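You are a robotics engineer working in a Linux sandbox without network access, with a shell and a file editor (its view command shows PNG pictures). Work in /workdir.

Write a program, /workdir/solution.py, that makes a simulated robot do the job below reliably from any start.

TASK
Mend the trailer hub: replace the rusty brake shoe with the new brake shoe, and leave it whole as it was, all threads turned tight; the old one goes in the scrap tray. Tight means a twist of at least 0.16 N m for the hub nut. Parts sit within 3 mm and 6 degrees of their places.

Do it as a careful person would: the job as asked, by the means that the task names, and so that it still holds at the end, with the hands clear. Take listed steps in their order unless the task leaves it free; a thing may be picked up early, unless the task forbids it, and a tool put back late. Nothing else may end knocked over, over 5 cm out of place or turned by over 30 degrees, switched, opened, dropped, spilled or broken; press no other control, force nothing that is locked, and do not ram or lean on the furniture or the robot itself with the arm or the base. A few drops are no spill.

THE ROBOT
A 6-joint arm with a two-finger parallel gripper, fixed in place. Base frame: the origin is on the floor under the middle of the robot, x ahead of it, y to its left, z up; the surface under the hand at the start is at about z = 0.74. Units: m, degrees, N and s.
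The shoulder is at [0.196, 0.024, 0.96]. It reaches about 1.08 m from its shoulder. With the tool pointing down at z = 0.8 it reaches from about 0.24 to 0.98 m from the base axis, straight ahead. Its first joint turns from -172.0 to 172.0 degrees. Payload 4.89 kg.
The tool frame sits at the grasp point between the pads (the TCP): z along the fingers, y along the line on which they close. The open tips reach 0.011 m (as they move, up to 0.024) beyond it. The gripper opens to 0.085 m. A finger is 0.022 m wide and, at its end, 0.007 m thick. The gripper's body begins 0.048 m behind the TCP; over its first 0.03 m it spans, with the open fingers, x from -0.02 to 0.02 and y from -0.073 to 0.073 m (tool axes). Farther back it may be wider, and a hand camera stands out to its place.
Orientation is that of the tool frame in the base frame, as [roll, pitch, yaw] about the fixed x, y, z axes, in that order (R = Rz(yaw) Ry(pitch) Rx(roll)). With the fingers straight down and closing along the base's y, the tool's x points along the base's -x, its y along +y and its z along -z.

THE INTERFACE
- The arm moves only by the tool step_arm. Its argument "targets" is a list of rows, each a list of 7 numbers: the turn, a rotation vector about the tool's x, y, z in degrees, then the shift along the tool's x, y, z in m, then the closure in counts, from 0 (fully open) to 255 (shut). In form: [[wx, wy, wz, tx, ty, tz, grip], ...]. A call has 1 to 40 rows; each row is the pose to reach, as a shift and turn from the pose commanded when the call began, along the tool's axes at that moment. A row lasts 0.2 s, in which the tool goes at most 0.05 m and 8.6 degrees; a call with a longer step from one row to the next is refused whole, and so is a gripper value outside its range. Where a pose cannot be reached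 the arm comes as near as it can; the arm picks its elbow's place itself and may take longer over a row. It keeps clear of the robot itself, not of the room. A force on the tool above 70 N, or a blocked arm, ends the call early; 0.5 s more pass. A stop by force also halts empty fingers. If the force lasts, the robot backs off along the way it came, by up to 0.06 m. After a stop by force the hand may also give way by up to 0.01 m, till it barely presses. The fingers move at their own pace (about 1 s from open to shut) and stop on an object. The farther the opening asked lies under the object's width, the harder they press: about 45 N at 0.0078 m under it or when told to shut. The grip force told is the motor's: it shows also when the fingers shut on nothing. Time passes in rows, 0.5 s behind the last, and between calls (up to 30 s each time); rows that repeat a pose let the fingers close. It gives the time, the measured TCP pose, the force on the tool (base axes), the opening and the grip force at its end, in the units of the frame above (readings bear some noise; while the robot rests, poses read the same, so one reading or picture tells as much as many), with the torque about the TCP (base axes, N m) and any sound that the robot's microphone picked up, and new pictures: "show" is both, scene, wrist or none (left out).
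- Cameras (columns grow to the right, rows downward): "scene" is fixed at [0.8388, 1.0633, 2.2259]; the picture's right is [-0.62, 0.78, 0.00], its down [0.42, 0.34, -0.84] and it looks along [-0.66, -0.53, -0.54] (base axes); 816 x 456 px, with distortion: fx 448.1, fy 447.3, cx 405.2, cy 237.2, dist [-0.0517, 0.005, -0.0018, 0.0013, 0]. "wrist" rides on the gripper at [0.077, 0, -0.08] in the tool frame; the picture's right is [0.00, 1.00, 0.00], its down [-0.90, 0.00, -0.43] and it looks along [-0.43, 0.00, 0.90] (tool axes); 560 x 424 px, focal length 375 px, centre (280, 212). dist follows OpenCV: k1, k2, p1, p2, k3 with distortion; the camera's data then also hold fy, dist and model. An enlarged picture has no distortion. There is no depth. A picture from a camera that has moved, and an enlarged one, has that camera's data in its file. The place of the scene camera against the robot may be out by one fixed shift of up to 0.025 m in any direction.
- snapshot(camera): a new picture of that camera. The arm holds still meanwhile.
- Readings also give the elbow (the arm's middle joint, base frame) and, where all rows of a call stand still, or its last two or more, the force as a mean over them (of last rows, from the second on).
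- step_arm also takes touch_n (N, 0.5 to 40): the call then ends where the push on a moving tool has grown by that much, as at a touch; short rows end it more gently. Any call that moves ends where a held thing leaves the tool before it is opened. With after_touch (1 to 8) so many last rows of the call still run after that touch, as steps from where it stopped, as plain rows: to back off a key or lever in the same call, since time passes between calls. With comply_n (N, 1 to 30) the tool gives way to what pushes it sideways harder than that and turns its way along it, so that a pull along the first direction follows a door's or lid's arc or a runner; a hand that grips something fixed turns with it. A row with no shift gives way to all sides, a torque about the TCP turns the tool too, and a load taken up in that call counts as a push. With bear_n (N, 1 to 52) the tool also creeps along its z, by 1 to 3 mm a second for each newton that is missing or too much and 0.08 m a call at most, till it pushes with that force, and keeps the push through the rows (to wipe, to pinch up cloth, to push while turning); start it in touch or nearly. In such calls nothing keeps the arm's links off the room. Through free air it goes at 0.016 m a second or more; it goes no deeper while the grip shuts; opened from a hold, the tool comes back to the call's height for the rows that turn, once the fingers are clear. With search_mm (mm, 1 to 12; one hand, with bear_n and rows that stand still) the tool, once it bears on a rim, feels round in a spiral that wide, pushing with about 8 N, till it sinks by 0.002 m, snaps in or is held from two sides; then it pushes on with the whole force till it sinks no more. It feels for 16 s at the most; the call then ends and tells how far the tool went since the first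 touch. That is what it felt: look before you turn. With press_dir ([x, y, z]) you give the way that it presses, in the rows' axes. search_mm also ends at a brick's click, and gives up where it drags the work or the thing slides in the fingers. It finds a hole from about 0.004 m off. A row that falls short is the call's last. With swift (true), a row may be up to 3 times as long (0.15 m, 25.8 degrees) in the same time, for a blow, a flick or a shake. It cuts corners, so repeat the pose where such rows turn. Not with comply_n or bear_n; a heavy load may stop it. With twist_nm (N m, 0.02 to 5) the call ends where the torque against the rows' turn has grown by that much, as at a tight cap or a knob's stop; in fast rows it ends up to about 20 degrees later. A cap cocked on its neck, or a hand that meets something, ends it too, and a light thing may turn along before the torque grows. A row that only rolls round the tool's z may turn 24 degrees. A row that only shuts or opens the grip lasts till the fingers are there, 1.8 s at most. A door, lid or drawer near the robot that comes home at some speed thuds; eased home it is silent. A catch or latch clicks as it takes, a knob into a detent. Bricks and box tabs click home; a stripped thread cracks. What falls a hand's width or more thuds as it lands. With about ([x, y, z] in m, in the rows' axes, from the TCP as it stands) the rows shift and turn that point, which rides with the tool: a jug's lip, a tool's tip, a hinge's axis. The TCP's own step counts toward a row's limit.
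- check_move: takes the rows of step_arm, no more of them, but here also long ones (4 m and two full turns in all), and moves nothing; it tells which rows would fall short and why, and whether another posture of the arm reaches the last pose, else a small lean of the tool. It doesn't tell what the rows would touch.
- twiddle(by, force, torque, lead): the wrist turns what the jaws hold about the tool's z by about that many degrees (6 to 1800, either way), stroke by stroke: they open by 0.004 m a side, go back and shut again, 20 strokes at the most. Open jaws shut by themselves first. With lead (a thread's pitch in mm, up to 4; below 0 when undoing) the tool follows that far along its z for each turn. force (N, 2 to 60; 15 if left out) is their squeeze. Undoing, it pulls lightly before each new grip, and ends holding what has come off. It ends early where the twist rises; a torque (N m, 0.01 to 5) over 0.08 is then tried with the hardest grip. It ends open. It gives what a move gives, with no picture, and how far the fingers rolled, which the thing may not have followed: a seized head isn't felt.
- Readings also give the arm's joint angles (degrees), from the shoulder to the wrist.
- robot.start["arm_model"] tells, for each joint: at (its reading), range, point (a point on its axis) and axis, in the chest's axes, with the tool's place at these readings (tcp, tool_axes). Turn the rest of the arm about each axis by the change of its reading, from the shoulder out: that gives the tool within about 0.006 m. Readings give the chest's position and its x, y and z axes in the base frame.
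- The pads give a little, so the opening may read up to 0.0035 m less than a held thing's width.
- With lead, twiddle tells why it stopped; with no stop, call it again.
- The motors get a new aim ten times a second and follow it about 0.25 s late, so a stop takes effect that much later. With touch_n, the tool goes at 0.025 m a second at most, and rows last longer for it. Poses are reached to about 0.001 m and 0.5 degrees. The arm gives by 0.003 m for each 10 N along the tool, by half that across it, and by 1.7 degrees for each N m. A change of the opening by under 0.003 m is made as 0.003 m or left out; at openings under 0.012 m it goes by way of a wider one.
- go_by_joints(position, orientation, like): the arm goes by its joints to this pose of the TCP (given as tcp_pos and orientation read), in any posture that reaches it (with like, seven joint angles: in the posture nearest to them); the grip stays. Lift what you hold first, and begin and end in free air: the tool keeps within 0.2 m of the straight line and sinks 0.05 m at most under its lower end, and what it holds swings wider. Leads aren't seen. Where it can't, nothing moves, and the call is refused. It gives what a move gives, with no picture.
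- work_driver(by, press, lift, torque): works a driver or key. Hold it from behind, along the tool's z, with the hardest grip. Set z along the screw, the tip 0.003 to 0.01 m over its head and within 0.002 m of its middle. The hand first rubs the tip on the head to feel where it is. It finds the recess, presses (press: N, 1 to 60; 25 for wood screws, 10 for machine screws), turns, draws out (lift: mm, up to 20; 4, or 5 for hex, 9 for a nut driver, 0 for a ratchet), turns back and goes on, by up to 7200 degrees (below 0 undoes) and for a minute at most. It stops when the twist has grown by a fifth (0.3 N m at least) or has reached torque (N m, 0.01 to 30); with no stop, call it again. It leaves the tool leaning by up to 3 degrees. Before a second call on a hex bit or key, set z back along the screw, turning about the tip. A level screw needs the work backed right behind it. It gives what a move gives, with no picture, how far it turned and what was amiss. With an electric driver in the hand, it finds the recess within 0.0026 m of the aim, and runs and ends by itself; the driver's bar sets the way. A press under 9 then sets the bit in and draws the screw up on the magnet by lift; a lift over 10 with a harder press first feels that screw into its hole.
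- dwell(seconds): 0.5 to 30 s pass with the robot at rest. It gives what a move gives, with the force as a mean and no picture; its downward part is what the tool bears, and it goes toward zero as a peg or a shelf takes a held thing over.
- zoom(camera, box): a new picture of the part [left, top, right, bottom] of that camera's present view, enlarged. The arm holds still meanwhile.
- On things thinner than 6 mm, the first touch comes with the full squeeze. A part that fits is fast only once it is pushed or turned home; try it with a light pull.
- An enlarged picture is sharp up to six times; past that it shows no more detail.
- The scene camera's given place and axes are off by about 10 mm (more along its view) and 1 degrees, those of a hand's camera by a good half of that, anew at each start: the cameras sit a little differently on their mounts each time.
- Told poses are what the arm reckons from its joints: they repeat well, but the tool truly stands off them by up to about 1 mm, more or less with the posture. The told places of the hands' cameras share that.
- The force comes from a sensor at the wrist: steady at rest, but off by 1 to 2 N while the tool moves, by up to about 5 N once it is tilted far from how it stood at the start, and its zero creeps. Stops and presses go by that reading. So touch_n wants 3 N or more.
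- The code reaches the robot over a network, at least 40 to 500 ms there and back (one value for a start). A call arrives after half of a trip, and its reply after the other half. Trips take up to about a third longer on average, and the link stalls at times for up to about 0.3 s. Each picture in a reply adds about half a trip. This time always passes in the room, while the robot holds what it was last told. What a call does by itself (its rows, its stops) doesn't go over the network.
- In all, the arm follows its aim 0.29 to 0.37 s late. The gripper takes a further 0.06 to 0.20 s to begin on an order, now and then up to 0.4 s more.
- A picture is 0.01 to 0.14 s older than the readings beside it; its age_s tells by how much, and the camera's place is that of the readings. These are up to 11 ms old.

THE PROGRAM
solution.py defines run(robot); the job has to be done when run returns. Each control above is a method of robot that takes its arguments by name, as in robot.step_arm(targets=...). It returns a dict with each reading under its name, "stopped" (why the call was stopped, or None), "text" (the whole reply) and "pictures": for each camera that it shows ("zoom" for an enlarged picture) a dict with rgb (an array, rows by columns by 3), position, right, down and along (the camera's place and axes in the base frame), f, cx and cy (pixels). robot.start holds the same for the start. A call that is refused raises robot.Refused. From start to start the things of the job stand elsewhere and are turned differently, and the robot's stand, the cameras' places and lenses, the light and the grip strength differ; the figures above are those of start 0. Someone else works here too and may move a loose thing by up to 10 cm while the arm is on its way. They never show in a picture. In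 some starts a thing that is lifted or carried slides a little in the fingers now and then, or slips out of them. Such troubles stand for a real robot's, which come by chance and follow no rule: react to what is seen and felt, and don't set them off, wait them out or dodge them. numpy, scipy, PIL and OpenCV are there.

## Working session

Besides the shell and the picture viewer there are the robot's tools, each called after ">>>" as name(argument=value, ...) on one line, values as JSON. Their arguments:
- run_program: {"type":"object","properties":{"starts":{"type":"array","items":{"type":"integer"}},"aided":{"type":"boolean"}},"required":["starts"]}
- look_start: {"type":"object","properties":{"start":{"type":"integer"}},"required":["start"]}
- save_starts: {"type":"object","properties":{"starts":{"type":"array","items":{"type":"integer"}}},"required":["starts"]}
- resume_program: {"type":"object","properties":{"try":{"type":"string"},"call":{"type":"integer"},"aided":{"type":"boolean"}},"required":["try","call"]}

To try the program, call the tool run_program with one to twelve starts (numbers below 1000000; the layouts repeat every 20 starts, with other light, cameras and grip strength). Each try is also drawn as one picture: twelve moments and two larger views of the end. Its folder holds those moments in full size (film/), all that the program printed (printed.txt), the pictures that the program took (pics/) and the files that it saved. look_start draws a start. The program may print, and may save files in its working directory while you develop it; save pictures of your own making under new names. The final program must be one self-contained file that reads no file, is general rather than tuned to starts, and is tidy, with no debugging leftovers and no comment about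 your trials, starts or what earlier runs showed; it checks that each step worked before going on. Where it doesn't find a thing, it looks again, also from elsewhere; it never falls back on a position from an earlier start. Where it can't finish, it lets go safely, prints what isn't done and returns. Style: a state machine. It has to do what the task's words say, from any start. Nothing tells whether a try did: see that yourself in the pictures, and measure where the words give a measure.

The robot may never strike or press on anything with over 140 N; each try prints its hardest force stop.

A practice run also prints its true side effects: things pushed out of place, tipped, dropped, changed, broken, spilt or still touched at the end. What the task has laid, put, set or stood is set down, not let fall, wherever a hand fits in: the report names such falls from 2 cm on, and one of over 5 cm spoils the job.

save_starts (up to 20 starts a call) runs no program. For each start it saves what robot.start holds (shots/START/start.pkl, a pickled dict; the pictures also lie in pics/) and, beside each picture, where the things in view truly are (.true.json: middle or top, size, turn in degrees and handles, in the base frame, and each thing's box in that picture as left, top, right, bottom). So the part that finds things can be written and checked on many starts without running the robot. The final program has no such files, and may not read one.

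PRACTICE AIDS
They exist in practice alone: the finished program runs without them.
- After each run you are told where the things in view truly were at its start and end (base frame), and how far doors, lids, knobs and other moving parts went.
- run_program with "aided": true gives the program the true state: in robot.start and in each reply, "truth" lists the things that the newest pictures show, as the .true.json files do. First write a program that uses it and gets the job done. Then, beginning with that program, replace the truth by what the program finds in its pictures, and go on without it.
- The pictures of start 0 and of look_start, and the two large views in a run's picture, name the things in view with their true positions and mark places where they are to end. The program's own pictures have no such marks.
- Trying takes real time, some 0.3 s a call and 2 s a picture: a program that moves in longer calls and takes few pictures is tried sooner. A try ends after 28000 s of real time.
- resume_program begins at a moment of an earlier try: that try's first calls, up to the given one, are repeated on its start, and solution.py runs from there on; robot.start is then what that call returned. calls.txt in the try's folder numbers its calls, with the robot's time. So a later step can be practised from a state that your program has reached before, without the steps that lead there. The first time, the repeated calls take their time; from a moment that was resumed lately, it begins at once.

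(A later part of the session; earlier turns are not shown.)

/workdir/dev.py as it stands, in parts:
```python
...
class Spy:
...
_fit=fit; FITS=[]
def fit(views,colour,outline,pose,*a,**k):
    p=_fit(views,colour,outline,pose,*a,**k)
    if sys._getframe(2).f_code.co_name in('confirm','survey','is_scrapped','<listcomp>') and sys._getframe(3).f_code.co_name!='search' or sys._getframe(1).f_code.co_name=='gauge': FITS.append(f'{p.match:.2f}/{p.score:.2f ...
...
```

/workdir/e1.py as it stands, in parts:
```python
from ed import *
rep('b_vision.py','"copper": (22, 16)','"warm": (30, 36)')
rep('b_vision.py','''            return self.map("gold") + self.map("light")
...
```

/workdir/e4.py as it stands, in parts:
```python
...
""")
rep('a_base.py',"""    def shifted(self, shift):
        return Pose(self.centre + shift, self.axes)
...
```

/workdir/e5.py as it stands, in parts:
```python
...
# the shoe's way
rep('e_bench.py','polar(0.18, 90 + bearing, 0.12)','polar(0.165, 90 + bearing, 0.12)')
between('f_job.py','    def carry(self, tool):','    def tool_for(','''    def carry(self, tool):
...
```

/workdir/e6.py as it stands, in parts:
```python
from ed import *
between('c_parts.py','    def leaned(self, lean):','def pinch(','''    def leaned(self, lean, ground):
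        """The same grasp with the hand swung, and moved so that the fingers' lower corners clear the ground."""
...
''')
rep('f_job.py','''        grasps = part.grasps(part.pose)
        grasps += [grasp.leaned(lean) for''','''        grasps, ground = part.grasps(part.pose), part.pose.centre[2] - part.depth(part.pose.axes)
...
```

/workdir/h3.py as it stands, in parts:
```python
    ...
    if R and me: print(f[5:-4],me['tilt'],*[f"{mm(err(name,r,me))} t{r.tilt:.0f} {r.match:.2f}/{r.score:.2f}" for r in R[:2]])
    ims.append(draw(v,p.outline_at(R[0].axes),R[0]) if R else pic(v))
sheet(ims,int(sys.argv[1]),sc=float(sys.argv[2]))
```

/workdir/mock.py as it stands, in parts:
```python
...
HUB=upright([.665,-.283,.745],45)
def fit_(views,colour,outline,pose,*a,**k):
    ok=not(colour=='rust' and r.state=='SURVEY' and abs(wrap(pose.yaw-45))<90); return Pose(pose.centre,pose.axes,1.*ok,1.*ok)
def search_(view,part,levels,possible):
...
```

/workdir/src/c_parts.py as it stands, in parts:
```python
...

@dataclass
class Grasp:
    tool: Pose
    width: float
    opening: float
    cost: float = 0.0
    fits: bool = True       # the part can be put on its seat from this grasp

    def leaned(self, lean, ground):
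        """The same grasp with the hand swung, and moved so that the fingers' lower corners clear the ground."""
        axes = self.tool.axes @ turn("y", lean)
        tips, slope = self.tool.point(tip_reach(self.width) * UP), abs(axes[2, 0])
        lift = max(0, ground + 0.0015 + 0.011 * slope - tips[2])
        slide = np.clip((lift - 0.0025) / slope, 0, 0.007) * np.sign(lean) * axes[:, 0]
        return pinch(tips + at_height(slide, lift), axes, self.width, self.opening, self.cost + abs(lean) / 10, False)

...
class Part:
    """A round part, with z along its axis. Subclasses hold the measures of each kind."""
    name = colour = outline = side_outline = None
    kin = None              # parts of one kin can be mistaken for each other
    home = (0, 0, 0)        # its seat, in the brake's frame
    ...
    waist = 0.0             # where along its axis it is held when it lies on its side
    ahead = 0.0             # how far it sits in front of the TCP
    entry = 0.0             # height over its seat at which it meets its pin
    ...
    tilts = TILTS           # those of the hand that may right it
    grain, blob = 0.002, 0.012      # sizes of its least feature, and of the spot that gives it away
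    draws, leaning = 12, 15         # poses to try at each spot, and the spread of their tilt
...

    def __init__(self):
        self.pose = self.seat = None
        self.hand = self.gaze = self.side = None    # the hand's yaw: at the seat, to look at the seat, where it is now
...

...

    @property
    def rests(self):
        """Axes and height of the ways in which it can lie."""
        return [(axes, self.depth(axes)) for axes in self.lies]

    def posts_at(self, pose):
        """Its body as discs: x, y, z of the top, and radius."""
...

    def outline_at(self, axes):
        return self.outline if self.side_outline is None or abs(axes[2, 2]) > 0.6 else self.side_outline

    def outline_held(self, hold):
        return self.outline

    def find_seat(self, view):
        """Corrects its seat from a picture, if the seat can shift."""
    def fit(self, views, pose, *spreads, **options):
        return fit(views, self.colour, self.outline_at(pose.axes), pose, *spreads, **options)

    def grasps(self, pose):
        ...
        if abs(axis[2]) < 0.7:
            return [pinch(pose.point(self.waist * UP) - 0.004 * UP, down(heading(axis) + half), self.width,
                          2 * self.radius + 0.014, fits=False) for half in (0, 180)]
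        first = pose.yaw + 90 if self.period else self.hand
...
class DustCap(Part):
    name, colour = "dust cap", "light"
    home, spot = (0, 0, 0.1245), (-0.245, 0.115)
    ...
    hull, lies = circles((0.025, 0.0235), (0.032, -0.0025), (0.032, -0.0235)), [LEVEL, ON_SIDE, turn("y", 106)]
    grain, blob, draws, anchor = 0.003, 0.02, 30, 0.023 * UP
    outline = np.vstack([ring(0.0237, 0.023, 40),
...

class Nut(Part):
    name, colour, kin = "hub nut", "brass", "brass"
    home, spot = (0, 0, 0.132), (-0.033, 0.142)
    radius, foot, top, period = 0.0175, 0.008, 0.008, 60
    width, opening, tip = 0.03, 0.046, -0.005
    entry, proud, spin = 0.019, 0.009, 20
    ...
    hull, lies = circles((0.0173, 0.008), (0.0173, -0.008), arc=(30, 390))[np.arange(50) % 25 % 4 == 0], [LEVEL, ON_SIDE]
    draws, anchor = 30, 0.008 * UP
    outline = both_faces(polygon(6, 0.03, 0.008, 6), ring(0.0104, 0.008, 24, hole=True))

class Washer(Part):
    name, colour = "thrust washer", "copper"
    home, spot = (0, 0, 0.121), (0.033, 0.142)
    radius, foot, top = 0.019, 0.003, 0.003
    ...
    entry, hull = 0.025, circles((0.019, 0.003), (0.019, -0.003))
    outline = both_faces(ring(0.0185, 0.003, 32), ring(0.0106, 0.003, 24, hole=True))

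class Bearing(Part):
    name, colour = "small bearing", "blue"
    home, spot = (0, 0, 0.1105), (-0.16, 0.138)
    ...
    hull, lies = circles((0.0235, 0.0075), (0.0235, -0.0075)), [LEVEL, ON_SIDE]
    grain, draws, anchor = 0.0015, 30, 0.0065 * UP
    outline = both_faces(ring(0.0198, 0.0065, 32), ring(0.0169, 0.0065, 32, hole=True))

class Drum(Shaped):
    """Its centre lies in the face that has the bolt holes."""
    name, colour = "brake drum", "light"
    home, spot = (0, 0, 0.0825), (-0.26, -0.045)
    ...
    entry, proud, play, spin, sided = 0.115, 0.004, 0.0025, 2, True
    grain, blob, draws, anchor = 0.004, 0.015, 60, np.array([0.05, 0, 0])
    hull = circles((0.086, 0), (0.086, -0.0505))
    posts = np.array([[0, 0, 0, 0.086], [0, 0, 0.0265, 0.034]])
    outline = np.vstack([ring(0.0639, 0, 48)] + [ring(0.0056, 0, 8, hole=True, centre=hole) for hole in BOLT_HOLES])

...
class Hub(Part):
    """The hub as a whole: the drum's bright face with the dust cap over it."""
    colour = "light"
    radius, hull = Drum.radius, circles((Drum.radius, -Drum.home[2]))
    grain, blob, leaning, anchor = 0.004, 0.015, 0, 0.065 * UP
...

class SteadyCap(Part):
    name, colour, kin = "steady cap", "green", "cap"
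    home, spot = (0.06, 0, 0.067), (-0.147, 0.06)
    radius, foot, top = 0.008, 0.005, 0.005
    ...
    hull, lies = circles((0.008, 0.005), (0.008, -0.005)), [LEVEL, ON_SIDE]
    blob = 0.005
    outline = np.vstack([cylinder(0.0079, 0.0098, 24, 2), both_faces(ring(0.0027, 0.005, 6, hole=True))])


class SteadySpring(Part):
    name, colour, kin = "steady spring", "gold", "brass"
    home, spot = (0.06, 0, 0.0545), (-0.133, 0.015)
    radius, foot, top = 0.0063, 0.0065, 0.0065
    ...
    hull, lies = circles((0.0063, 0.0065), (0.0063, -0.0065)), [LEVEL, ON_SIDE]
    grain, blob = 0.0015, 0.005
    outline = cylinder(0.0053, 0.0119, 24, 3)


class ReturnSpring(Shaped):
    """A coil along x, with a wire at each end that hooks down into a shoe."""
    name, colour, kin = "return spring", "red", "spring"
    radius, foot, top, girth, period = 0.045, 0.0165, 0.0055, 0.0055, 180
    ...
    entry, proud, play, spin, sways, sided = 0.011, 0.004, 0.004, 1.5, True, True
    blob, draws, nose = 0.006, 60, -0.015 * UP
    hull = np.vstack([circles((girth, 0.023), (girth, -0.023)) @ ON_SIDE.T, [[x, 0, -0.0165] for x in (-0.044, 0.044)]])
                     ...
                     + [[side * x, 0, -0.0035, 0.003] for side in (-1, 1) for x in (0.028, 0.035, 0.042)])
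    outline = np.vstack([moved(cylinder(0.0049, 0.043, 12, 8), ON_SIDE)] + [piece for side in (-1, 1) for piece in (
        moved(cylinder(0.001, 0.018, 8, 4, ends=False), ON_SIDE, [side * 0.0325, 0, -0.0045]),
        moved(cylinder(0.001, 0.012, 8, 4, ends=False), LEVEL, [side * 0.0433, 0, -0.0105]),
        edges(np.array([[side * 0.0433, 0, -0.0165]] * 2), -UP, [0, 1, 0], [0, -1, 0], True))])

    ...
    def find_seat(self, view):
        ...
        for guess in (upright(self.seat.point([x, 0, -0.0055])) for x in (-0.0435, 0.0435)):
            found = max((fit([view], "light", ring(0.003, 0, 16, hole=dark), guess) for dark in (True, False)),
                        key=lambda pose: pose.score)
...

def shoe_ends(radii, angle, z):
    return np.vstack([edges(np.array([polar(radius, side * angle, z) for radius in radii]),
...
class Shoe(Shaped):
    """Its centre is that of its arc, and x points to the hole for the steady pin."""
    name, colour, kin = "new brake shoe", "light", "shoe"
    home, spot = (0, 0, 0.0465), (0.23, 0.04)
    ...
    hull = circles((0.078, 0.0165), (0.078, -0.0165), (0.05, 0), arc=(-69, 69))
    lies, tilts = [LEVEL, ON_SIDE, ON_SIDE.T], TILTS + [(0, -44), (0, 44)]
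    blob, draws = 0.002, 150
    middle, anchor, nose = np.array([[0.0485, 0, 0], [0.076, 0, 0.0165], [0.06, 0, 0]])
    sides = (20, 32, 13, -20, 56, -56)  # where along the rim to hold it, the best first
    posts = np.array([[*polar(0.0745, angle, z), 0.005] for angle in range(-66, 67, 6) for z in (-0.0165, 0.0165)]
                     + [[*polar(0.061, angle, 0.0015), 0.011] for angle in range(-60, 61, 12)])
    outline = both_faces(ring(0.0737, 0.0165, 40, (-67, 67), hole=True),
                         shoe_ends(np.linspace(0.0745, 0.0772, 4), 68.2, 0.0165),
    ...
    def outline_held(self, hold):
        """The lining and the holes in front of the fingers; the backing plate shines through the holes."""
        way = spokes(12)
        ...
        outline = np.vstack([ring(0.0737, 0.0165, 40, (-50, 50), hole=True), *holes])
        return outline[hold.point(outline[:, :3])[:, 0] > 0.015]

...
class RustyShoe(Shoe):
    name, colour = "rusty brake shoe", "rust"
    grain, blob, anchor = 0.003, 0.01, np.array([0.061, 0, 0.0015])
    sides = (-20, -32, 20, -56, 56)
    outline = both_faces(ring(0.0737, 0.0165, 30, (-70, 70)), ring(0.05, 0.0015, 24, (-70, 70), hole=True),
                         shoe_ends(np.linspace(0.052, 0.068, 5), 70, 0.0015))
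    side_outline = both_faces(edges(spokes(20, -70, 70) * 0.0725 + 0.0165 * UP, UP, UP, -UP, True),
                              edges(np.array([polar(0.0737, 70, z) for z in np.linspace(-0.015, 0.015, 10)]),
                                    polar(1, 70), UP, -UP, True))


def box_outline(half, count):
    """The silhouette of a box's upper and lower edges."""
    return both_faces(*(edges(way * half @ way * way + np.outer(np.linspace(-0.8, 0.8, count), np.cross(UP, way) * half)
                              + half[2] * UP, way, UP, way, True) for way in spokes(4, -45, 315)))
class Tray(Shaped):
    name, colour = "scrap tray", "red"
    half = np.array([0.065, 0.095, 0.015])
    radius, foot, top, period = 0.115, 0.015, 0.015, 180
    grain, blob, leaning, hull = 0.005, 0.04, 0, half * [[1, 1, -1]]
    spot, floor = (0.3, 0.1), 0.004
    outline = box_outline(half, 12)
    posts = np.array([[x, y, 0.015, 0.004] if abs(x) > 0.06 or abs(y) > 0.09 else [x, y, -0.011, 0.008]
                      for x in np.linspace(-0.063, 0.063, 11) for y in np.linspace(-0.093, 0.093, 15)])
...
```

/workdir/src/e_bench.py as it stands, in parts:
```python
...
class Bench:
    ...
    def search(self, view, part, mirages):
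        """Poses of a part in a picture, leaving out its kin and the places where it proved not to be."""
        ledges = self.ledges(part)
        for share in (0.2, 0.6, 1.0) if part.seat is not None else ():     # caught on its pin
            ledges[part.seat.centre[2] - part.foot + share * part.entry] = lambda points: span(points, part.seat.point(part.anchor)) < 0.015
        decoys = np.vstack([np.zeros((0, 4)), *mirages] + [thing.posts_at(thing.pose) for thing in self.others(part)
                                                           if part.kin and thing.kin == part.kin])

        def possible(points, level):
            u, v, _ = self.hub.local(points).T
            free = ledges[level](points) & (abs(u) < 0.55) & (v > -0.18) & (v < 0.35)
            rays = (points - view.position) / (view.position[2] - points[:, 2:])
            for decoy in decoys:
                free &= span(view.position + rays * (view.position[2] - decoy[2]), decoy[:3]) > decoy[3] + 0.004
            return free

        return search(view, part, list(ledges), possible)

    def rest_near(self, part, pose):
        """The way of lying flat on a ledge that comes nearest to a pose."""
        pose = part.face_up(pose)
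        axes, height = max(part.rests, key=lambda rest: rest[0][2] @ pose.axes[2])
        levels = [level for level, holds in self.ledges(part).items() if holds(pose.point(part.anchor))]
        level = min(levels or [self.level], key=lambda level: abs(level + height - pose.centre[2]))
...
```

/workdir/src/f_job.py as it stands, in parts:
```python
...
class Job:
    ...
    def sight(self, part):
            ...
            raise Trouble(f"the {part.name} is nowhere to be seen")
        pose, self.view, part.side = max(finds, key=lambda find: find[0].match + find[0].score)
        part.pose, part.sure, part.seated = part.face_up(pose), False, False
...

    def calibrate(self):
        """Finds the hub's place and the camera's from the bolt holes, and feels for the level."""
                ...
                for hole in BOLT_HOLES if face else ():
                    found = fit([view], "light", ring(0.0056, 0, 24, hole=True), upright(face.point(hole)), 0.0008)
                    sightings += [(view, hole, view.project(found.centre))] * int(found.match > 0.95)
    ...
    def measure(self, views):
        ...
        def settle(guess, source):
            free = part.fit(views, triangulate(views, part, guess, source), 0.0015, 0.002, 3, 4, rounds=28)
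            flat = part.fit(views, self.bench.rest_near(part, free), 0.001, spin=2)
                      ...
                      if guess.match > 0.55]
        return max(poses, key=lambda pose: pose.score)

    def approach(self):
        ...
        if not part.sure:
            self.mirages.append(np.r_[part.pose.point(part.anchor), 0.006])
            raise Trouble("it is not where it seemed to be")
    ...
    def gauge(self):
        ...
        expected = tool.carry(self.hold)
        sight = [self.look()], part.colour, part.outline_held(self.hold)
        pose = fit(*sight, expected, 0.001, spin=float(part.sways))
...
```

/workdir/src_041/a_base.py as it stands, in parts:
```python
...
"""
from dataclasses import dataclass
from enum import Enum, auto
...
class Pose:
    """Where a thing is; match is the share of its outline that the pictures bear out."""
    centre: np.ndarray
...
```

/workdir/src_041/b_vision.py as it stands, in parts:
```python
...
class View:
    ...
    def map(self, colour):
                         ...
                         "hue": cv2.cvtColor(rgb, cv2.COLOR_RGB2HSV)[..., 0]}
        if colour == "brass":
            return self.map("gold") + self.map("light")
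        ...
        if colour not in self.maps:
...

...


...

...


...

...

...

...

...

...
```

View /workdir/m.png

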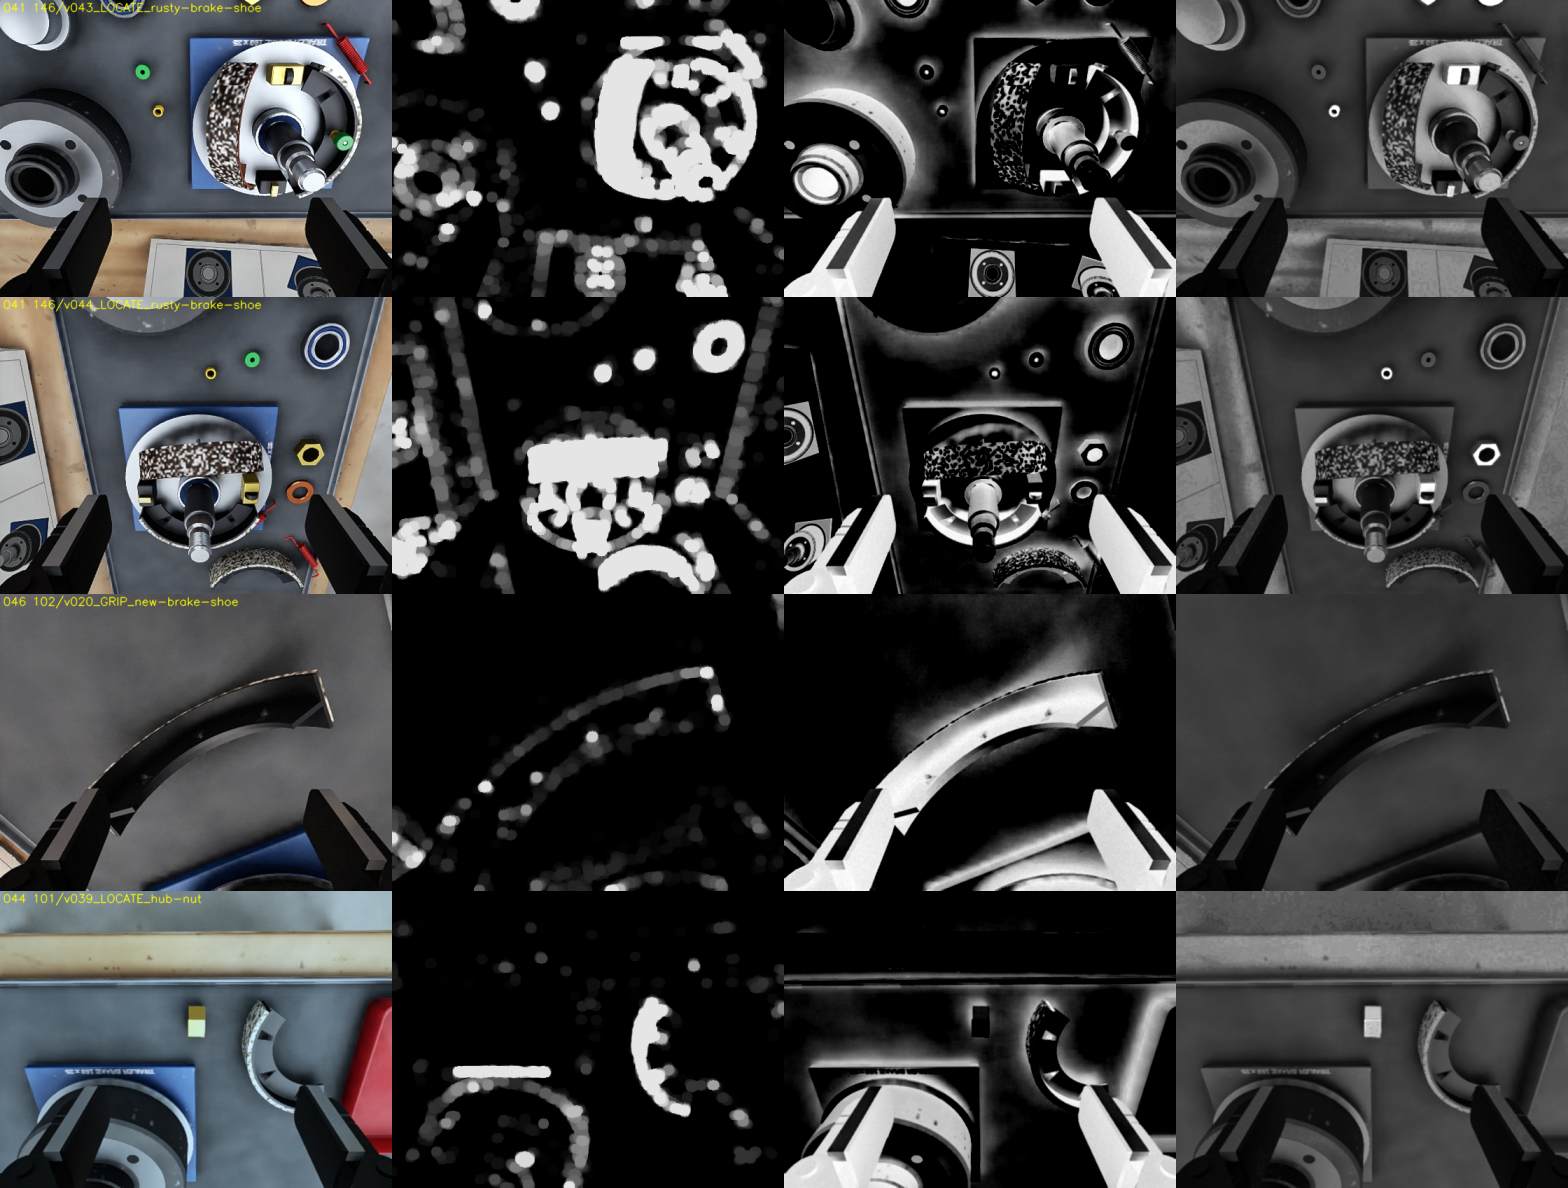

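```bash
cd /workdir && cat > e7.py <<'E'
from ed import *
V='b_vision.py'; P='c_parts.py'
between(V,'''        if colour == "brass":''','    def sample(','''        if colour not in self.maps:
            self.maps[colour] = self.derive(colour)
        return self.maps[colour]

    def derive(self, colour):
        light = self.map("light")
        if colour == "dark":
            return 0.5 * np.clip(1 - light / np.median(light), 0, 1)
        if colour == "speckle":
            corners = np.sqrt(np.maximum(cv2.cornerMinEigenVal(light, 7), 0))
            return cv2.medianBlur(np.uint8(np.minimum(900 * corners, 100)), 15) / np.float32(255)
        if colour == "brass":
            return 2 * self.map("gold") + light
        if colour == "copper":
            return np.clip(10 * self.map("warm") - 0.5, 0, 1) * light
        hue, width = HUES[colour]
        return self.maps["chroma"] * np.clip(1.5 - 1.5 * abs(wrap(self.maps["hue"] - hue)) / width, 0, 1)

''')
rep(V,'''def rate(view, colour, outline, centres, axes, probe):
    """Score and match of an outline at many poses, by the fall of colour across its edges."""
    axes = np.asarray(axes, "f4")
    centres = np.asarray(centres, "f4")
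''','''@dataclass
class Look:
    """How a thing shows in a picture."""
    colour: str
    outline: np.ndarray
    anchor: tuple = (0, 0, 0)   # the middle of a spot that gives it away
    blob: float = 0.012         # the size of that spot
    grain: float = 0.002        # the size of its least feature
    draws: int = 12             # poses to try at each spot


def rate(view, look, centres, axes, probe):
    """Score and match of an outline at many poses, by the fall of colour across its edges."""
    outline, centres, axes = look.outline, np.asarray(centres, "f4"), np.asarray(axes, "f4")
''')
rep(V,'''    inner, outer = (view.sample(colour, centres[:, None] + (outline[:, :3] + side * outline[:, 3:6]) @ axes.swapaxes(-1, -2))
                    for side in (-probe, probe))
''','''    inner, outer = (view.sample(look.colour, centres[:, None] + points @ axes.swapaxes(-1, -2))
                    for points in (outline[:, :3] + side * outline[:, 3:6] for side in (-probe, probe)))
''')
rep(V,'def fit(views, colour, outline, pose,','def fit(views, look, pose,')
rep(V,'[rate(view, colour, outline, centres, axes, probe) for','[rate(view, look, centres, axes, probe) for')
between(V,'def triangulate(','def calibrate(','''def triangulate(views, look, pose, source):
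    """Slides a pose along its line of sight in the source view, to where all the views bear it out best."""
    ray = source.position - pose.centre
    centres = pose.centre + np.outer(np.linspace(-0.04, 0.04, 41), ray / ray[2])
    scores = sum(rate(view, look, centres, pose.axes, look.grain)[0] for view in views)
    return Pose(centres[scores.argmax()], pose.axes)


def bright_rays(view, look, level):
    """Lines of sight to the spots that stand out in a colour, the strongest first."""
    scale = view.focal[0] * -view.axes[2, 2] / (view.position[2] - level)
    amount, stride = view.map(look.colour), max(1, round(look.grain * scale))
    blobs = np.subtract(*(cv2.GaussianBlur(amount, (0, 0), k * look.blob * scale) for k in (1, 2.5)))[::stride, ::stride]
    order = np.argsort(-blobs, axis=None)[:20000]
    order = order[blobs.flat[order] > 0.003]
    return view.rays(np.column_stack(np.unravel_index(order, blobs.shape)[::-1]) * stride)


def search(view, part, levels, possible):
    """The likeliest poses of a part in a picture, lying or leaning on one of the levels.

    Many poses are drawn at random; the best of each neighbourhood are bred for some rounds.
    """
    random, poses = np.random.default_rng(2), []

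    def turned(axes, spread):
        return Rotation.from_rotvec(random.standard_normal((len(axes), 3)) * spread, degrees=True).as_matrix() @ axes

    def judge(look, anchors, axes):
        return np.concatenate([rate(view, look, anchors[k:k + 4000] - axes[k:k + 4000] @ look.anchor,
                                    axes[k:k + 4000], 0.7 * look.grain)[0] for k in range(0, len(axes), 4000)])

    for rank, (rest, height) in enumerate(part.rests):
        look, drawn = part.look_at(rest), []
        rays = bright_rays(view, look, levels[0])
        for level in levels:
            fall = view.position[2] - level - height
            usable = rays[possible(view.position + rays * (fall - rest[2] @ look.anchor), level)][:2000]
            count = look.draws * len(usable) // (3 if rank else 1)
            if count:
                axes = Rotation.from_rotvec(np.outer(random.uniform(0, 2 * np.pi, count), UP)).as_matrix() @ rest
                axes = turned(axes, np.outer(random.choice([0, 1, 1], count), [part.leaning, part.leaning, 0]))
                falls = fall + part.depth(rest) - part.depth(axes) - axes[:, 2] @ look.anchor
                anchors = view.position + usable[(random.random(count) ** 2 * len(usable)).astype(int)] * falls[:, None]
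                drawn.append((anchors, axes, judge(look, anchors, axes)))
        if not drawn:
            continue
        anchors, axes, scores = map(np.concatenate, zip(*drawn))
        step = min(np.degrees(look.grain / part.radius), 8)
        for size, families in zip(np.linspace(1.5, 0.5, 9), (120, 120, 90, 60, 45, 30, 20, 15, 10)):
            order = np.argsort(-scores)[:3000]
            order = order[np.sort(np.unique(np.round(anchors[order] / (3 * look.grain)), axis=0, return_index=True)[1])]
            anchors, axes = (np.repeat(values[order[:families]], 40, axis=0) for values in (anchors, axes))
            sizes = np.where(np.arange(len(axes)) % 40, size, 0)[:, None]
            steps, sight = random.standard_normal(anchors.shape) * sizes, view.position - anchors
            anchors += steps * [0.5, 0.5, 0] * look.grain + steps[:, 2:] * sight / sight[:, 2:] * 0.03 * part.radius
            axes = turned(axes, sizes * step)
            scores = judge(look, anchors, axes)
            best = scores.reshape(-1, 40).argmax(1) + np.arange(0, len(axes), 40)
            anchors, axes, scores = anchors[best], axes[best], scores[best]
        poses += [fit([view], look, Pose(anchors[k] - axes[k] @ look.anchor, axes[k]), look.grain / 2, 0.03 * part.radius, 2, 2)
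                  for k in np.argsort(-scores)[:3]]
    return sorted(poses, key=lambda pose: -pose.score)


''')
rep(P,'    name = colour = outline = side_outline = None\n','    name = look = side_look = None\n')
between(P,'    grain, blob = 0.002, 0.012 ','\n    def __init__(self):','''    leaning = 15            # the spread of its tilt, where it leans on something
    middle = nose = np.zeros(3)     # its middle, and the point to aim with
''')
between(P,'    def outline_at(self, axes):','    def find_seat(','''    def look_at(self, axes):
        return self.look if self.side_look is None or abs(axes[2, 2]) > 0.6 else self.side_look

    def look_held(self, hold):
        return self.look

    def anchor(self, pose):
        return pose.point(self.look_at(pose.axes).anchor)

    def shows_underside(self, view, pose):
        return False

''')
rep(P,'fit(views, self.colour, self.outline_at(pose.axes), pose,','fit(views, self.look_at(pose.axes), pose,')
rep(P,'down(heading(axis) + half), self.width,\n                          2 * self.radius','down(heading(axis) + half),\n                          self.width + self.bulge, 2 * self.radius')
rep(P,'''    ahead = 0.0  ''','''    bulge = 0.0             # by how much it may then be wider
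    ahead = 0.0  ''')
for n,c in (('dust cap','light'),('thrust washer','copper'),('small bearing','blue'),('brake drum','light'),('rusty brake shoe','rust'),('scrap tray','red')):
    rep(P,f'name, colour = "{n}", "{c}"',f'name = "{n}"')
for n,c,k in (('hub nut','brass','brass'),('steady cap','green','cap'),('steady spring','gold','brass'),('return spring','red','spring'),('new brake shoe','light','shoe')):
    rep(P,f'name, colour, kin = "{n}", "{c}", "{k}"',f'name, kin = "{n}", "{k}"')
between(P,'    grain, blob, draws, anchor = 0.003, 0.02, 30','\n\nclass Nut','''    look = Look("light", np.vstack([ring(0.0237, 0.023, 40)] + [
        edges(spokes(24) * radius - 0.0015 * UP, way * spokes(24), UP, spokes(24)) for radius, way in ((0.0311, 1), (0.0246, -1))
    ]), 0.023 * UP, blob=0.02, grain=0.003, draws=30)
    side_look = replace(look, outline=np.vstack([
        edges(spokes(48) * radius + z * UP, way * UP, spokes(48, 30, 390), spokes(48, -30, 330))
        for radius, z, way in ((0.0318, -0.0232, -1), (0.0318, -0.003, 1), (0.0248, 0.022, 1))]))
''')
between(P,'    draws, anchor = 30, 0.008 * UP','\n\nclass Washer','''    look = Look("brass", both_faces(hexagon(0.03, 0.008), ring(0.0104, 0.008, 24, hole=True)), 0.008 * UP, draws=30)
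    side_look = Look("brass", np.vstack([both_faces(hexagon(0.03, 0.008, True)), cylinder(0.0172, 0.016, 6, 6, False)]), draws=30)
''')
rep(P,'width, opening, tip = 0.03, 0.046, -0.005','width, opening, tip, bulge = 0.03, 0.046, -0.005, 0.0023')
between(V,'def polygon(','def cylinder(','''def hexagon(across, z, silhouette=False):
    """The upper edges of a six-sided prism, with a flat towards x."""
    points = np.array([[across / 2, y, z] for y in np.linspace(-0.245, 0.245, 6) * across])
    side = edges(points, [0.7, 0, 0.7], UP, [1, 0, 0], True) if silhouette else edges(points, [1, 0, 0], UP)
    return np.vstack([moved(side, turn("z", angle)) for angle in range(0, 360, 60)])


''')
rep(P,'    outline = both_faces(ring(0.0185, 0.003, 32), ring(0.0106, 0.003, 24, hole=True))','    look = Look("copper", both_faces(ring(0.0185, 0.003, 32), ring(0.0106, 0.003, 24, hole=True)))')
between(P,'    grain, draws, anchor = 0.0015, 30','\n\nclass Drum','''    look = Look("blue", both_faces(ring(0.0198, 0.0065, 32), ring(0.0169, 0.0065, 32, hole=True)),
                0.0065 * UP, grain=0.0015, draws=30)
''')
rep(P,'    grain, blob, draws, anchor = 0.004, 0.015, 60, np.array([0.05, 0, 0])\n','')
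rep(P,'    outline = np.vstack([ring(0.0639, 0, 48)] + [ring(0.0056, 0, 8, hole=True, centre=hole) for hole in BOLT_HOLES])',
'''    look = Look("light", np.vstack([ring(0.0639, 0, 48)] + [ring(0.0056, 0, 8, hole=True, centre=at) for at in BOLT_HOLES]),
                (0.05, 0, 0), blob=0.015, grain=0.004, draws=60)''')
between(P,'    colour = "light"\n','\n\nclass SteadyCap','''    radius, hull, leaning = Drum.radius, circles((Drum.radius, -Drum.home[2])), 0
    look = Look("light", np.vstack([ring(0.0639, 0, 48), ring(0.0237, 0.065, 24)]), 0.065 * UP, blob=0.015, grain=0.004)
''')
between(P,'    blob = 0.005\n','\n\nclass SteadySpring','''    look = Look("green", np.vstack([cylinder(0.0079, 0.0098, 24, 2), both_faces(ring(0.0027, 0.005, 6, hole=True))]), blob=0.005)

    def shows_underside(self, view, pose):
        """Its hole is countersunk on the underside, which shows as a shaded ring."""
        inner, outer = view.sample("light", pose.centre + self.top * UP + [spokes(24) * radius for radius in (0.0032, 0.0055)])
        return pose.tilt < 15 and np.median(inner) < 0.75 * np.median(outer)
''')
between(P,'    grain, blob = 0.0015, 0.005\n','\n\nclass ReturnSpring','''    look = Look("gold", cylinder(0.0053, 0.0119, 24, 3), blob=0.005, grain=0.0015)
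''')
rep(P,'    blob, draws, nose = 0.006, 60, -0.015 * UP','    nose = -0.015 * UP')
rep(P,'    outline = np.vstack([moved(cylinder(0.0049','    look = Look("red", np.vstack([moved(cylinder(0.0049')
rep(P,'[0, 1, 0], [0, -1, 0], True))])','[0, 1, 0], [0, -1, 0], True))]), blob=0.006, draws=60)')
rep(P,'''    def outline_held(self, hold):
        """The hooks, which stand out beside the fingers."""
        return self.outline[abs(self.outline[:, 0]) > 0.033]''','''    def look_held(self, hold):
        """The hooks, which stand out beside the fingers."""
        return Look("red", self.look.outline[abs(self.look.outline[:, 0]) > 0.033])''')
rep(P,'fit([view], "light", ring(0.003, 0, 16, hole=dark), guess)','fit([view], Look("light", ring(0.003, 0, 16, hole=dark)), guess)')
rep(P,'''    lies, tilts = [LEVEL, ON_SIDE, ON_SIDE.T], TILTS + [(0, -44), (0, 44)]
    blob, draws = 0.002, 150
    middle, anchor, nose = np.array([[0.0485, 0, 0], [0.076, 0, 0.0165], [0.06, 0, 0]])
''','''    lies, tilts = [LEVEL, ON_SIDE, turn("y", -65)], TILTS + [(0, -44), (0, 44)]
    middle, nose = np.array([[0.0485, 0, 0], [0.06, 0, 0]])
''')
between(P,'    outline = both_faces(ring(0.0737, 0.0165, 40, (-67, 67), hole=True),','        """The lining and the holes','''    look = Look("light", both_faces(ring(0.0737, 0.0165, 40, (-67, 67), hole=True),
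                                    shoe_ends(np.linspace(0.0745, 0.0772, 4), 68.2, 0.0165),
                                    edges(ARC * 0.078 + 0.0165 * UP, ARC, UP, -ARC)), (0.076, 0, 0.0165), blob=0.002, draws=150)
    side_look = Look("dark", shoe_band(0.0725, 70), (0.0725, 0, 0), blob=0.01, grain=0.003, draws=90)
    lining_look = Look("speckle", shoe_band(0.077, 68), (0.078, 0, 0), blob=0.01, grain=0.004, draws=120)

    def look_at(self, axes):
        """Its face if it lies flat, else its lining or its hollow side, whichever is up."""
        if abs(axes[2, 2]) > 0.7:
            return self.look
        return self.lining_look if axes[2, 0] > 0 else self.side_look

    def look_held(self, hold):
''')
rep(P,'        return outline[hold.point(outline[:, :3])[:, 0] > 0.015]','        return Look("light", outline[hold.point(outline[:, :3])[:, 0] > 0.015])')
rep(P,'''def shoe_ends(''','''ARC = spokes(30, -67, 67)


def shoe_band(radius, angle):
    """The borders of a shoe's rim, seen from within or without."""
    end = np.array([polar(radius + 0.001, angle, z) for z in np.linspace(-0.015, 0.015, 10)])
    return both_faces(edges(ARC * radius + 0.0165 * UP, UP, UP, -UP, True), edges(end, polar(1, angle), UP, -UP, True))


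def shoe_ends(''')
between(P,'    grain, blob, anchor = 0.003, 0.01,','\n\ndef box_outline','''    sides = (-20, -32, 20, -56, 56)
    look = Look("rust", both_faces(ring(0.0737, 0.0165, 30, (-70, 70)), ring(0.05, 0.0015, 24, (-70, 70), hole=True),
                                   shoe_ends(np.linspace(0.052, 0.068, 5), 70, 0.0015)),
                (0.061, 0, 0.0015), blob=0.01, grain=0.003, draws=150)
    side_look = replace(Shoe.side_look, colour="rust", draws=150)
''')
between(P,'    grain, blob, leaning, hull = 0.005','    posts = np.array([[x, y, 0.015','''    leaning, hull = 0, half * [[1, 1, -1]]
    spot, floor = (0.3, 0.1), 0.004
    look = Look("red", box_outline(half, 12), blob=0.04, grain=0.005)
''')
rep('a_base.py','from dataclasses import dataclass','from dataclasses import dataclass, replace')
B='e_bench.py'; F='f_job.py'
between(B,'        ledges = self.ledges(part)\n        for share','    def rest_near','''        ledges = self.ledges(part)
        for share in (0.2, 0.6, 1.0) if part.seat is not None else ():     # caught on its pin
            level = part.seat.centre[2] - part.foot + share * part.entry
            ledges[level] = lambda points: span(points, part.anchor(part.seat)) < 0.015
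        decoys = np.vstack([np.zeros((0, 4)), *mirages] + [thing.posts_at(thing.pose) for thing in self.others(part)
                                                           if part.kin and thing.kin == part.kin])

        def unclaimed(points):
            free, rays = np.full(len(points), True), (points - view.position) / (view.position[2] - points[:, 2:])
            for decoy in decoys:
                free &= span(view.position + rays * (view.position[2] - decoy[2]), decoy[:3]) > decoy[3] + 0.004
            return free

        def possible(points, level):
            u, v, _ = self.hub.local(points).T
            return ledges[level](points) & (abs(u) < 0.55) & (v > -0.18) & (v < 0.35) & unclaimed(points)

        return [pose for pose in search(view, part, list(ledges), possible)
                if unclaimed(pose.point(part.look_at(pose.axes).outline[:, :3])).mean() > 0.4]

''')
rep(B,'holds(pose.point(part.anchor))','holds(part.anchor(pose))')
rep(F,'fit([view], "light", ring(0.0056, 0, 24, hole=True), upright','fit([view], Look("light", ring(0.0056, 0, 24, hole=True)), upright')
rep(F,'triangulate(views, part, guess, source)','triangulate(views, part.look_at(guess.axes), guess, source)')
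rep(F,'np.r_[part.pose.point(part.anchor), 0.006]','np.r_[part.anchor(part.pose), 0.006]')
rep(F,'sight = [self.look()], part.colour, part.outline_held(self.hold)','sight = [self.look()], part.look_held(self.hold)')
E
python e7.py && sed -i 's/def fit(views,colour,outline,pose,/def fit(views,look,pose,/; s/_fit(views,colour,outline,pose/_fit(views,look,pose/' dev.py && sed -i "s/def fit_(views,colour,outline,pose/def fit_(views,look,pose/; s/colour=='rust'/look.colour=='rust'/" mock.py mock2.py && sed -i 's/p.outline_at(R\[0\].axes)/p.look_at(R[0].axes).outline/' h3.py && export OMP_NUM_THREADS=1 && python mock.py | tail -2 && time python h3.py 4 0.7 'runs/041_start146/v04[2-7]*' 'runs/046_start10[23]/v01[79]*' 'runs/044*/v03[89]*'
```

```text
The hub has its new shoe and is whole again; the rusty shoe is in the scrap tray.
729.6244313725545 385 86
041_start146/v042_LOCATE_rusty-brake-shoe 58 (-9 3 -11) t69 0.82/0.26 (-2 -0 3) t63 0.81/0.25
041_start146/v043_LOCATE_rusty-brake-shoe 58 (-3 0 8) t62 0.80/0.27 (-3 -0 -8) t66 0.81/0.26
041_start146/v044_LOCATE_rusty-brake-shoe 58 (-15 3 14) t59 0.97/0.33 (-8 2 7) t59 0.94/0.30
041_start146/v045_LOCATE_rusty-brake-shoe 58 (-1 3 9) t56 0.91/0.34 (-9 12 10) t57 0.77/0.29
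041_start146/v046_LOCATE_rusty-brake-shoe 58 (-3 -4 13) t59 0.91/0.33 (-3 -4 15) t58 0.90/0.33
041_start146/v047_LOCATE_rusty-brake-shoe 58 (-2 0 5) t58 0.94/0.34 (-14 17 14) t55 0.75/0.29
044_start101/v038_LOCATE_hub-nut 90 (0 -1 3) t94 0.94/0.45 (7 -1 3) t110 0.71/0.42
044_start101/v039_LOCATE_hub-nut 90 (-0 1 0) t89 1.00/0.76 (8 1 3) t113 0.67/0.48
046_start102/v017_GRIP_new-brake-shoe 90 (42 -191 19) t89 0.59/0.36 (-2 0 -5) t89 0.81/0.33
046_start102/v019_GRIP_new-brake-shoe 90 (1 -1 0) t91 0.66/0.24 (-2 0 6) t90 0.60/0.23
046_start103/v017_GRIP_new-brake-shoe 90 (-0 1 -1) t90 0.80/0.29 (213 -35 -14) t89 0.55/0.29
046_start103/v019_GRIP_new-brake-shoe 90 (141 50 -10) t8 0.64/0.35 (129 49 -2) t5 0.61/0.34
real	1m20.287s
user	1m23.895s
sys	0m3.063s
```

View /workdir/m.png

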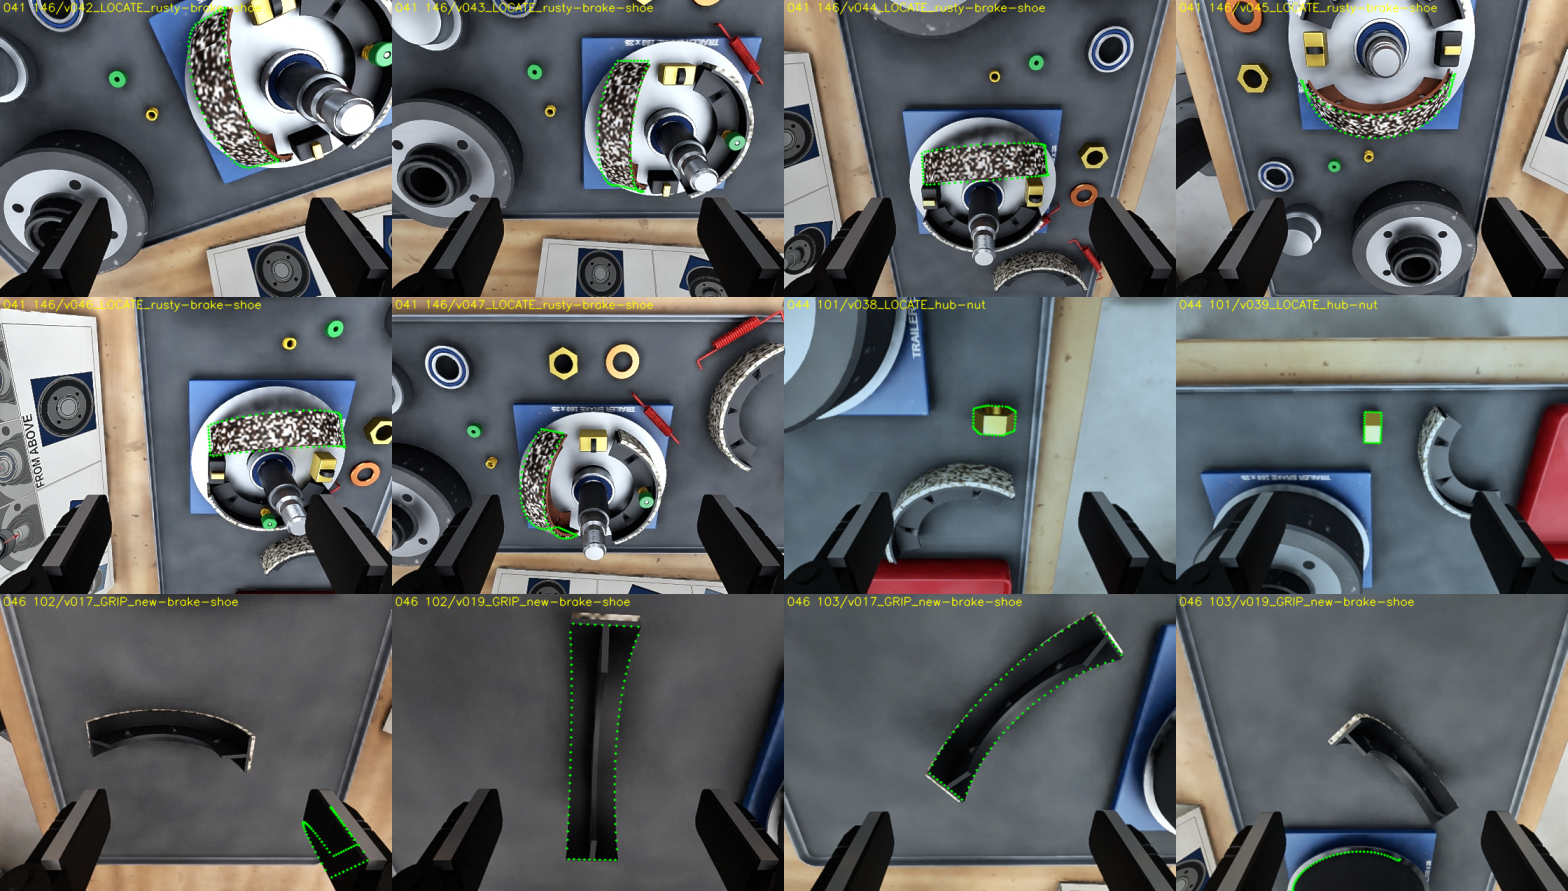

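```bash
cd /workdir && cat > e8.py <<'E'
from ed import *
V='b_vision.py'; P='c_parts.py'; B='e_bench.py'; F='f_job.py'
rep('a_base.py','''    @property
    def yaw(self):''','''    @property
    def merit(self):
        return self.match * self.score

    @property
    def yaw(self):''')
rep('a_base.py','''"""Where a thing is; match is the share of its outline that the pictures bear out."""''','''"""Where a thing is; match is the share of its outline that the pictures bear out, and score how strongly."""''')
rep(V,'key=lambda pose: -pose.score)','key=lambda pose: -pose.merit)')
rep(F,'key=lambda find: find[0].match + find[0].score','key=lambda find: find[0].match + find[0].merit')
rep(F,'        return max(poses, key=lambda pose: pose.score)','        return max(poses, key=lambda pose: pose.merit)')
rep(P,'def shoe_band(radius, angle):','def shoe_band(radius, half, angle):')
rep(P,'edges(ARC * radius + 0.0165 * UP, UP, UP','edges(ARC * radius + half * UP, UP, UP')
rep(P,'shoe_band(0.0725, 70)','shoe_band(0.0725, 0.0165, 70)')
rep(P,'shoe_band(0.077, 68)','shoe_band(0.078, 0.0175, 68)')
E
python e8.py; export OMP_NUM_THREADS=1
cat > x3.py <<'E'
import sys; sys.argv=['','all','fresh']
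from h2 import *
g=lambda r,*n:[glob.glob(f'runs/{r}/v{k:03d}*')[0] for k in n]
S=[g('041_start146',44,45,43),g('041_start146',42,46,47),g('046_start102',16,20,19),g('046_start102',17,21,19),g('046_start103',17,23,22),g('046_start103',18,24,22),g('044*',38,91,92),g('041*152',142,143,140),g('041*152',47,48,49)]
with Pool(2) as P:
    for r in P.map(one,S,1): print(r[1])
E
python x3.py; python h1.py all 'runs/046_start10[23]/v*GRIP*' 'runs/041*152/v1[34]*LOCATE_hub-nut*' | cut -c1-170
```

```text
041 146/v044_LOCATE_rusty-brake-shoe           tt 58 34.7s (-8 5 4)->(-1.1 -1.2 0.1) t65 0.79/0.28 [0.81 0.8  0.74]
041 146/v042_LOCATE_rusty-brake-shoe           tt 58 33.2s (-8 3 -14)->(-0.3 0.1 1.9) t60 0.81/0.27 [0.8  0.95 0.64]
046 102/v016_GRIP_new-brake-shoe               tt 90 36.2s (158 55 -8)->(-0.4 0.4 0.1) t90 0.68/0.22 [0.69 0.7  0.65]
046 102/v017_GRIP_new-brake-shoe               tt 90 32.9s (-2 0 -5)->(-0.3 0.5 0.2) t91 0.75/0.26 [0.86 0.8  0.66]
046 103/v017_GRIP_new-brake-shoe               tt 90 33.4s (-0 1 -1)->(-0.6 0.2 0.6) t90 0.74/0.26 [0.81 0.65 0.81]
046 103/v018_GRIP_new-brake-shoe               tt 90 34.8s (-1 1 2)->(-0.4 0.5 0.3) t90 0.78/0.25 [0.84 0.74 0.8 ]
044 101/v038_LOCATE_hub-nut                    tt 90 12.1s (0 -1 3)->(0.2 0.7 0.3) t90 0.95/0.61 [0.98 0.88 1.  ]
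041 152/v142_LOCATE_hub-nut                    tt 90 14.0s (-5 1 1)->(-1.6 -0.1 0.2) t90 0.90/0.62 [0.94 0.85 1.  ]
041 152/v047_LOCATE_rusty-brake-shoe           tt 90 16.1s (-1 3 2)->(-0.3 0.8 -1.3) t90 0.75/0.27 [0.89 0.65 0.7 ]
hub nut 8 / 10 3.3s
    041 152/v132_LOCATE_hub-nut                        px[289. 188.] tt  0  2.9s (-0 1 0) t1 1.00/1.00 (94 17 20) t38 0.37/0.17
    041 152/v135_LOCATE_hub-nut                        px[22. 63.] tt 90  3.5s (-2 1 1) t92 0.79/0.54 (223 -124 -0) t96 0.83/0.51
    041 152/v136_LOCATE_hub-nut                        px[ 64. 100.] tt 90  2.9s (-1 1 2) t89 1.00/0.83 (163 80 123) t14 0.82/0.39
    041 152/v139_LOCATE_hub-nut                        px[29. 57.] tt 90  3.9s (-1 1 1) t91 0.90/0.70 (159 81 139) t65 0.79/0.42
    041 152/v140_LOCATE_hub-nut                        px[ 70. 111.] tt 90  3.0s (-2 0 0) t90 1.00/0.84 (163 81 124) t14 0.75/0.33
    041 152/v142_LOCATE_hub-nut                        px[229. 333.] tt 90  4.2s (-5 1 1) t100 0.92/0.61 (-21 -13 3) t105 0.73/0.47
    041 152/v143_LOCATE_hub-nut                        px[ 87. 195.] tt 90  3.4s (-0 -3 -1) t82 0.98/0.79 (153 87 131) t28 0.65/0.32
    041 152/v144_LOCATE_hub-nut                        px[496.  16.] tt 90  3.3s (-4 5 -0) t99 0.75/0.43 (248 109 8) t23 0.50/0.26
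    041 152/v146_LOCATE_hub-nut                        px[284. 195.] tt 90  4.0s (313 50 1) t88 0.92/0.62 (313 50 1) t88 0.92/0.62
    041 152/v148_LOCATE_hub-nut                        px[470. 192.] tt 90  1.7s (-57 -345 6) t90 0.75/0.47 (-57 -345 6) t90 0.75/0.47
new brake shoe 8 / 16 8.3s
    046 102/v014_GRIP_new-brake-shoe                   px[291. 134.] tt 90  8.8s (207 -21 -4) t92 0.53/0.29 (207 -21 -4) t92 0.53/0.29
    046 102/v015_GRIP_new-brake-shoe                   px[287. 166.] tt 90  9.3s (130 76 9) t23 0.71/0.28 (130 76 9) t23 0.71/0.28
    046 102/v016_GRIP_new-brake-shoe                   px[328. 206.] tt 90  9.4s (158 55 -8) t12 0.86/0.40 (158 55 -8) t12 0.86/0.40
    046 102/v017_GRIP_new-brake-shoe                   px[246. 203.] tt 90  6.4s (-2 0 -5) t89 0.81/0.33 (42 -191 19) t89 0.59/0.36
    046 102/v018_GRIP_new-brake-shoe                   px[224. 213.] tt 90 16.8s (-0 0 1) t90 0.91/0.35 (195 115 21) t24 0.69/0.37
    046 102/v019_GRIP_new-brake-shoe                   px[291. 215.] tt 90  5.6s (1 -1 0) t91 0.66/0.24 (78 23 -8) t22 0.43/0.15
    046 102/v020_GRIP_new-brake-shoe                   px[290. 215.] tt 90  6.0s (105 -78 10) t87 0.46/0.25 (105 -78 10) t87 0.46/0.25
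    046 102/v021_GRIP_new-brake-shoe                   px[292. 215.] tt 90  6.0s (0 1 2) t90 0.88/0.36 (-6 44 40) t52 0.39/0.17
    046 103/v017_GRIP_new-brake-shoe                   px[327. 165.] tt 90  7.1s (-0 1 -1) t90 0.80/0.29 (213 -35 -14) t89 0.55/0.29
    046 103/v018_GRIP_new-brake-shoe                   px[316. 191.] tt 90  8.5s (-1 1 2) t90 0.85/0.33 (112 74 -6) t13 0.73/0.37
    046 103/v019_GRIP_new-brake-shoe                   px[314. 245.] tt 90  7.0s (141 50 -10) t8 0.64/0.35 (141 50 -10) t8 0.64/0.35
    046 103/v020_GRIP_new-brake-shoe                   px[254. 191.] tt 90  6.8s (0 0 1) t91 0.89/0.32 (11 -235 -3) t89 0.61/0.33
    046 103/v021_GRIP_new-brake-shoe                   px[247. 232.] tt 90 17.2s (207 82 -7) t13 0.88/0.49 (207 82 -7) t13 0.88/0.49
    046 103/v022_GRIP_new-brake-shoe                   px[290. 233.] tt 90  6.5s (-1 0 1) t90 0.84/0.30 (-12 -45 -10) t39 0.45/0.18
    046 103/v023_GRIP_new-brake-shoe                   px[290. 234.] tt 90  5.7s (-16 -22 10) t26 0.51/0.23 (-16 -22 10) t26 0.51/0.23
    046 103/v024_GRIP_new-brake-shoe                   px[289. 233.] tt 90  5.5s (-0 -1 -1) t90 0.76/0.25 (93 -72 -22) t1 0.37/0.19
```

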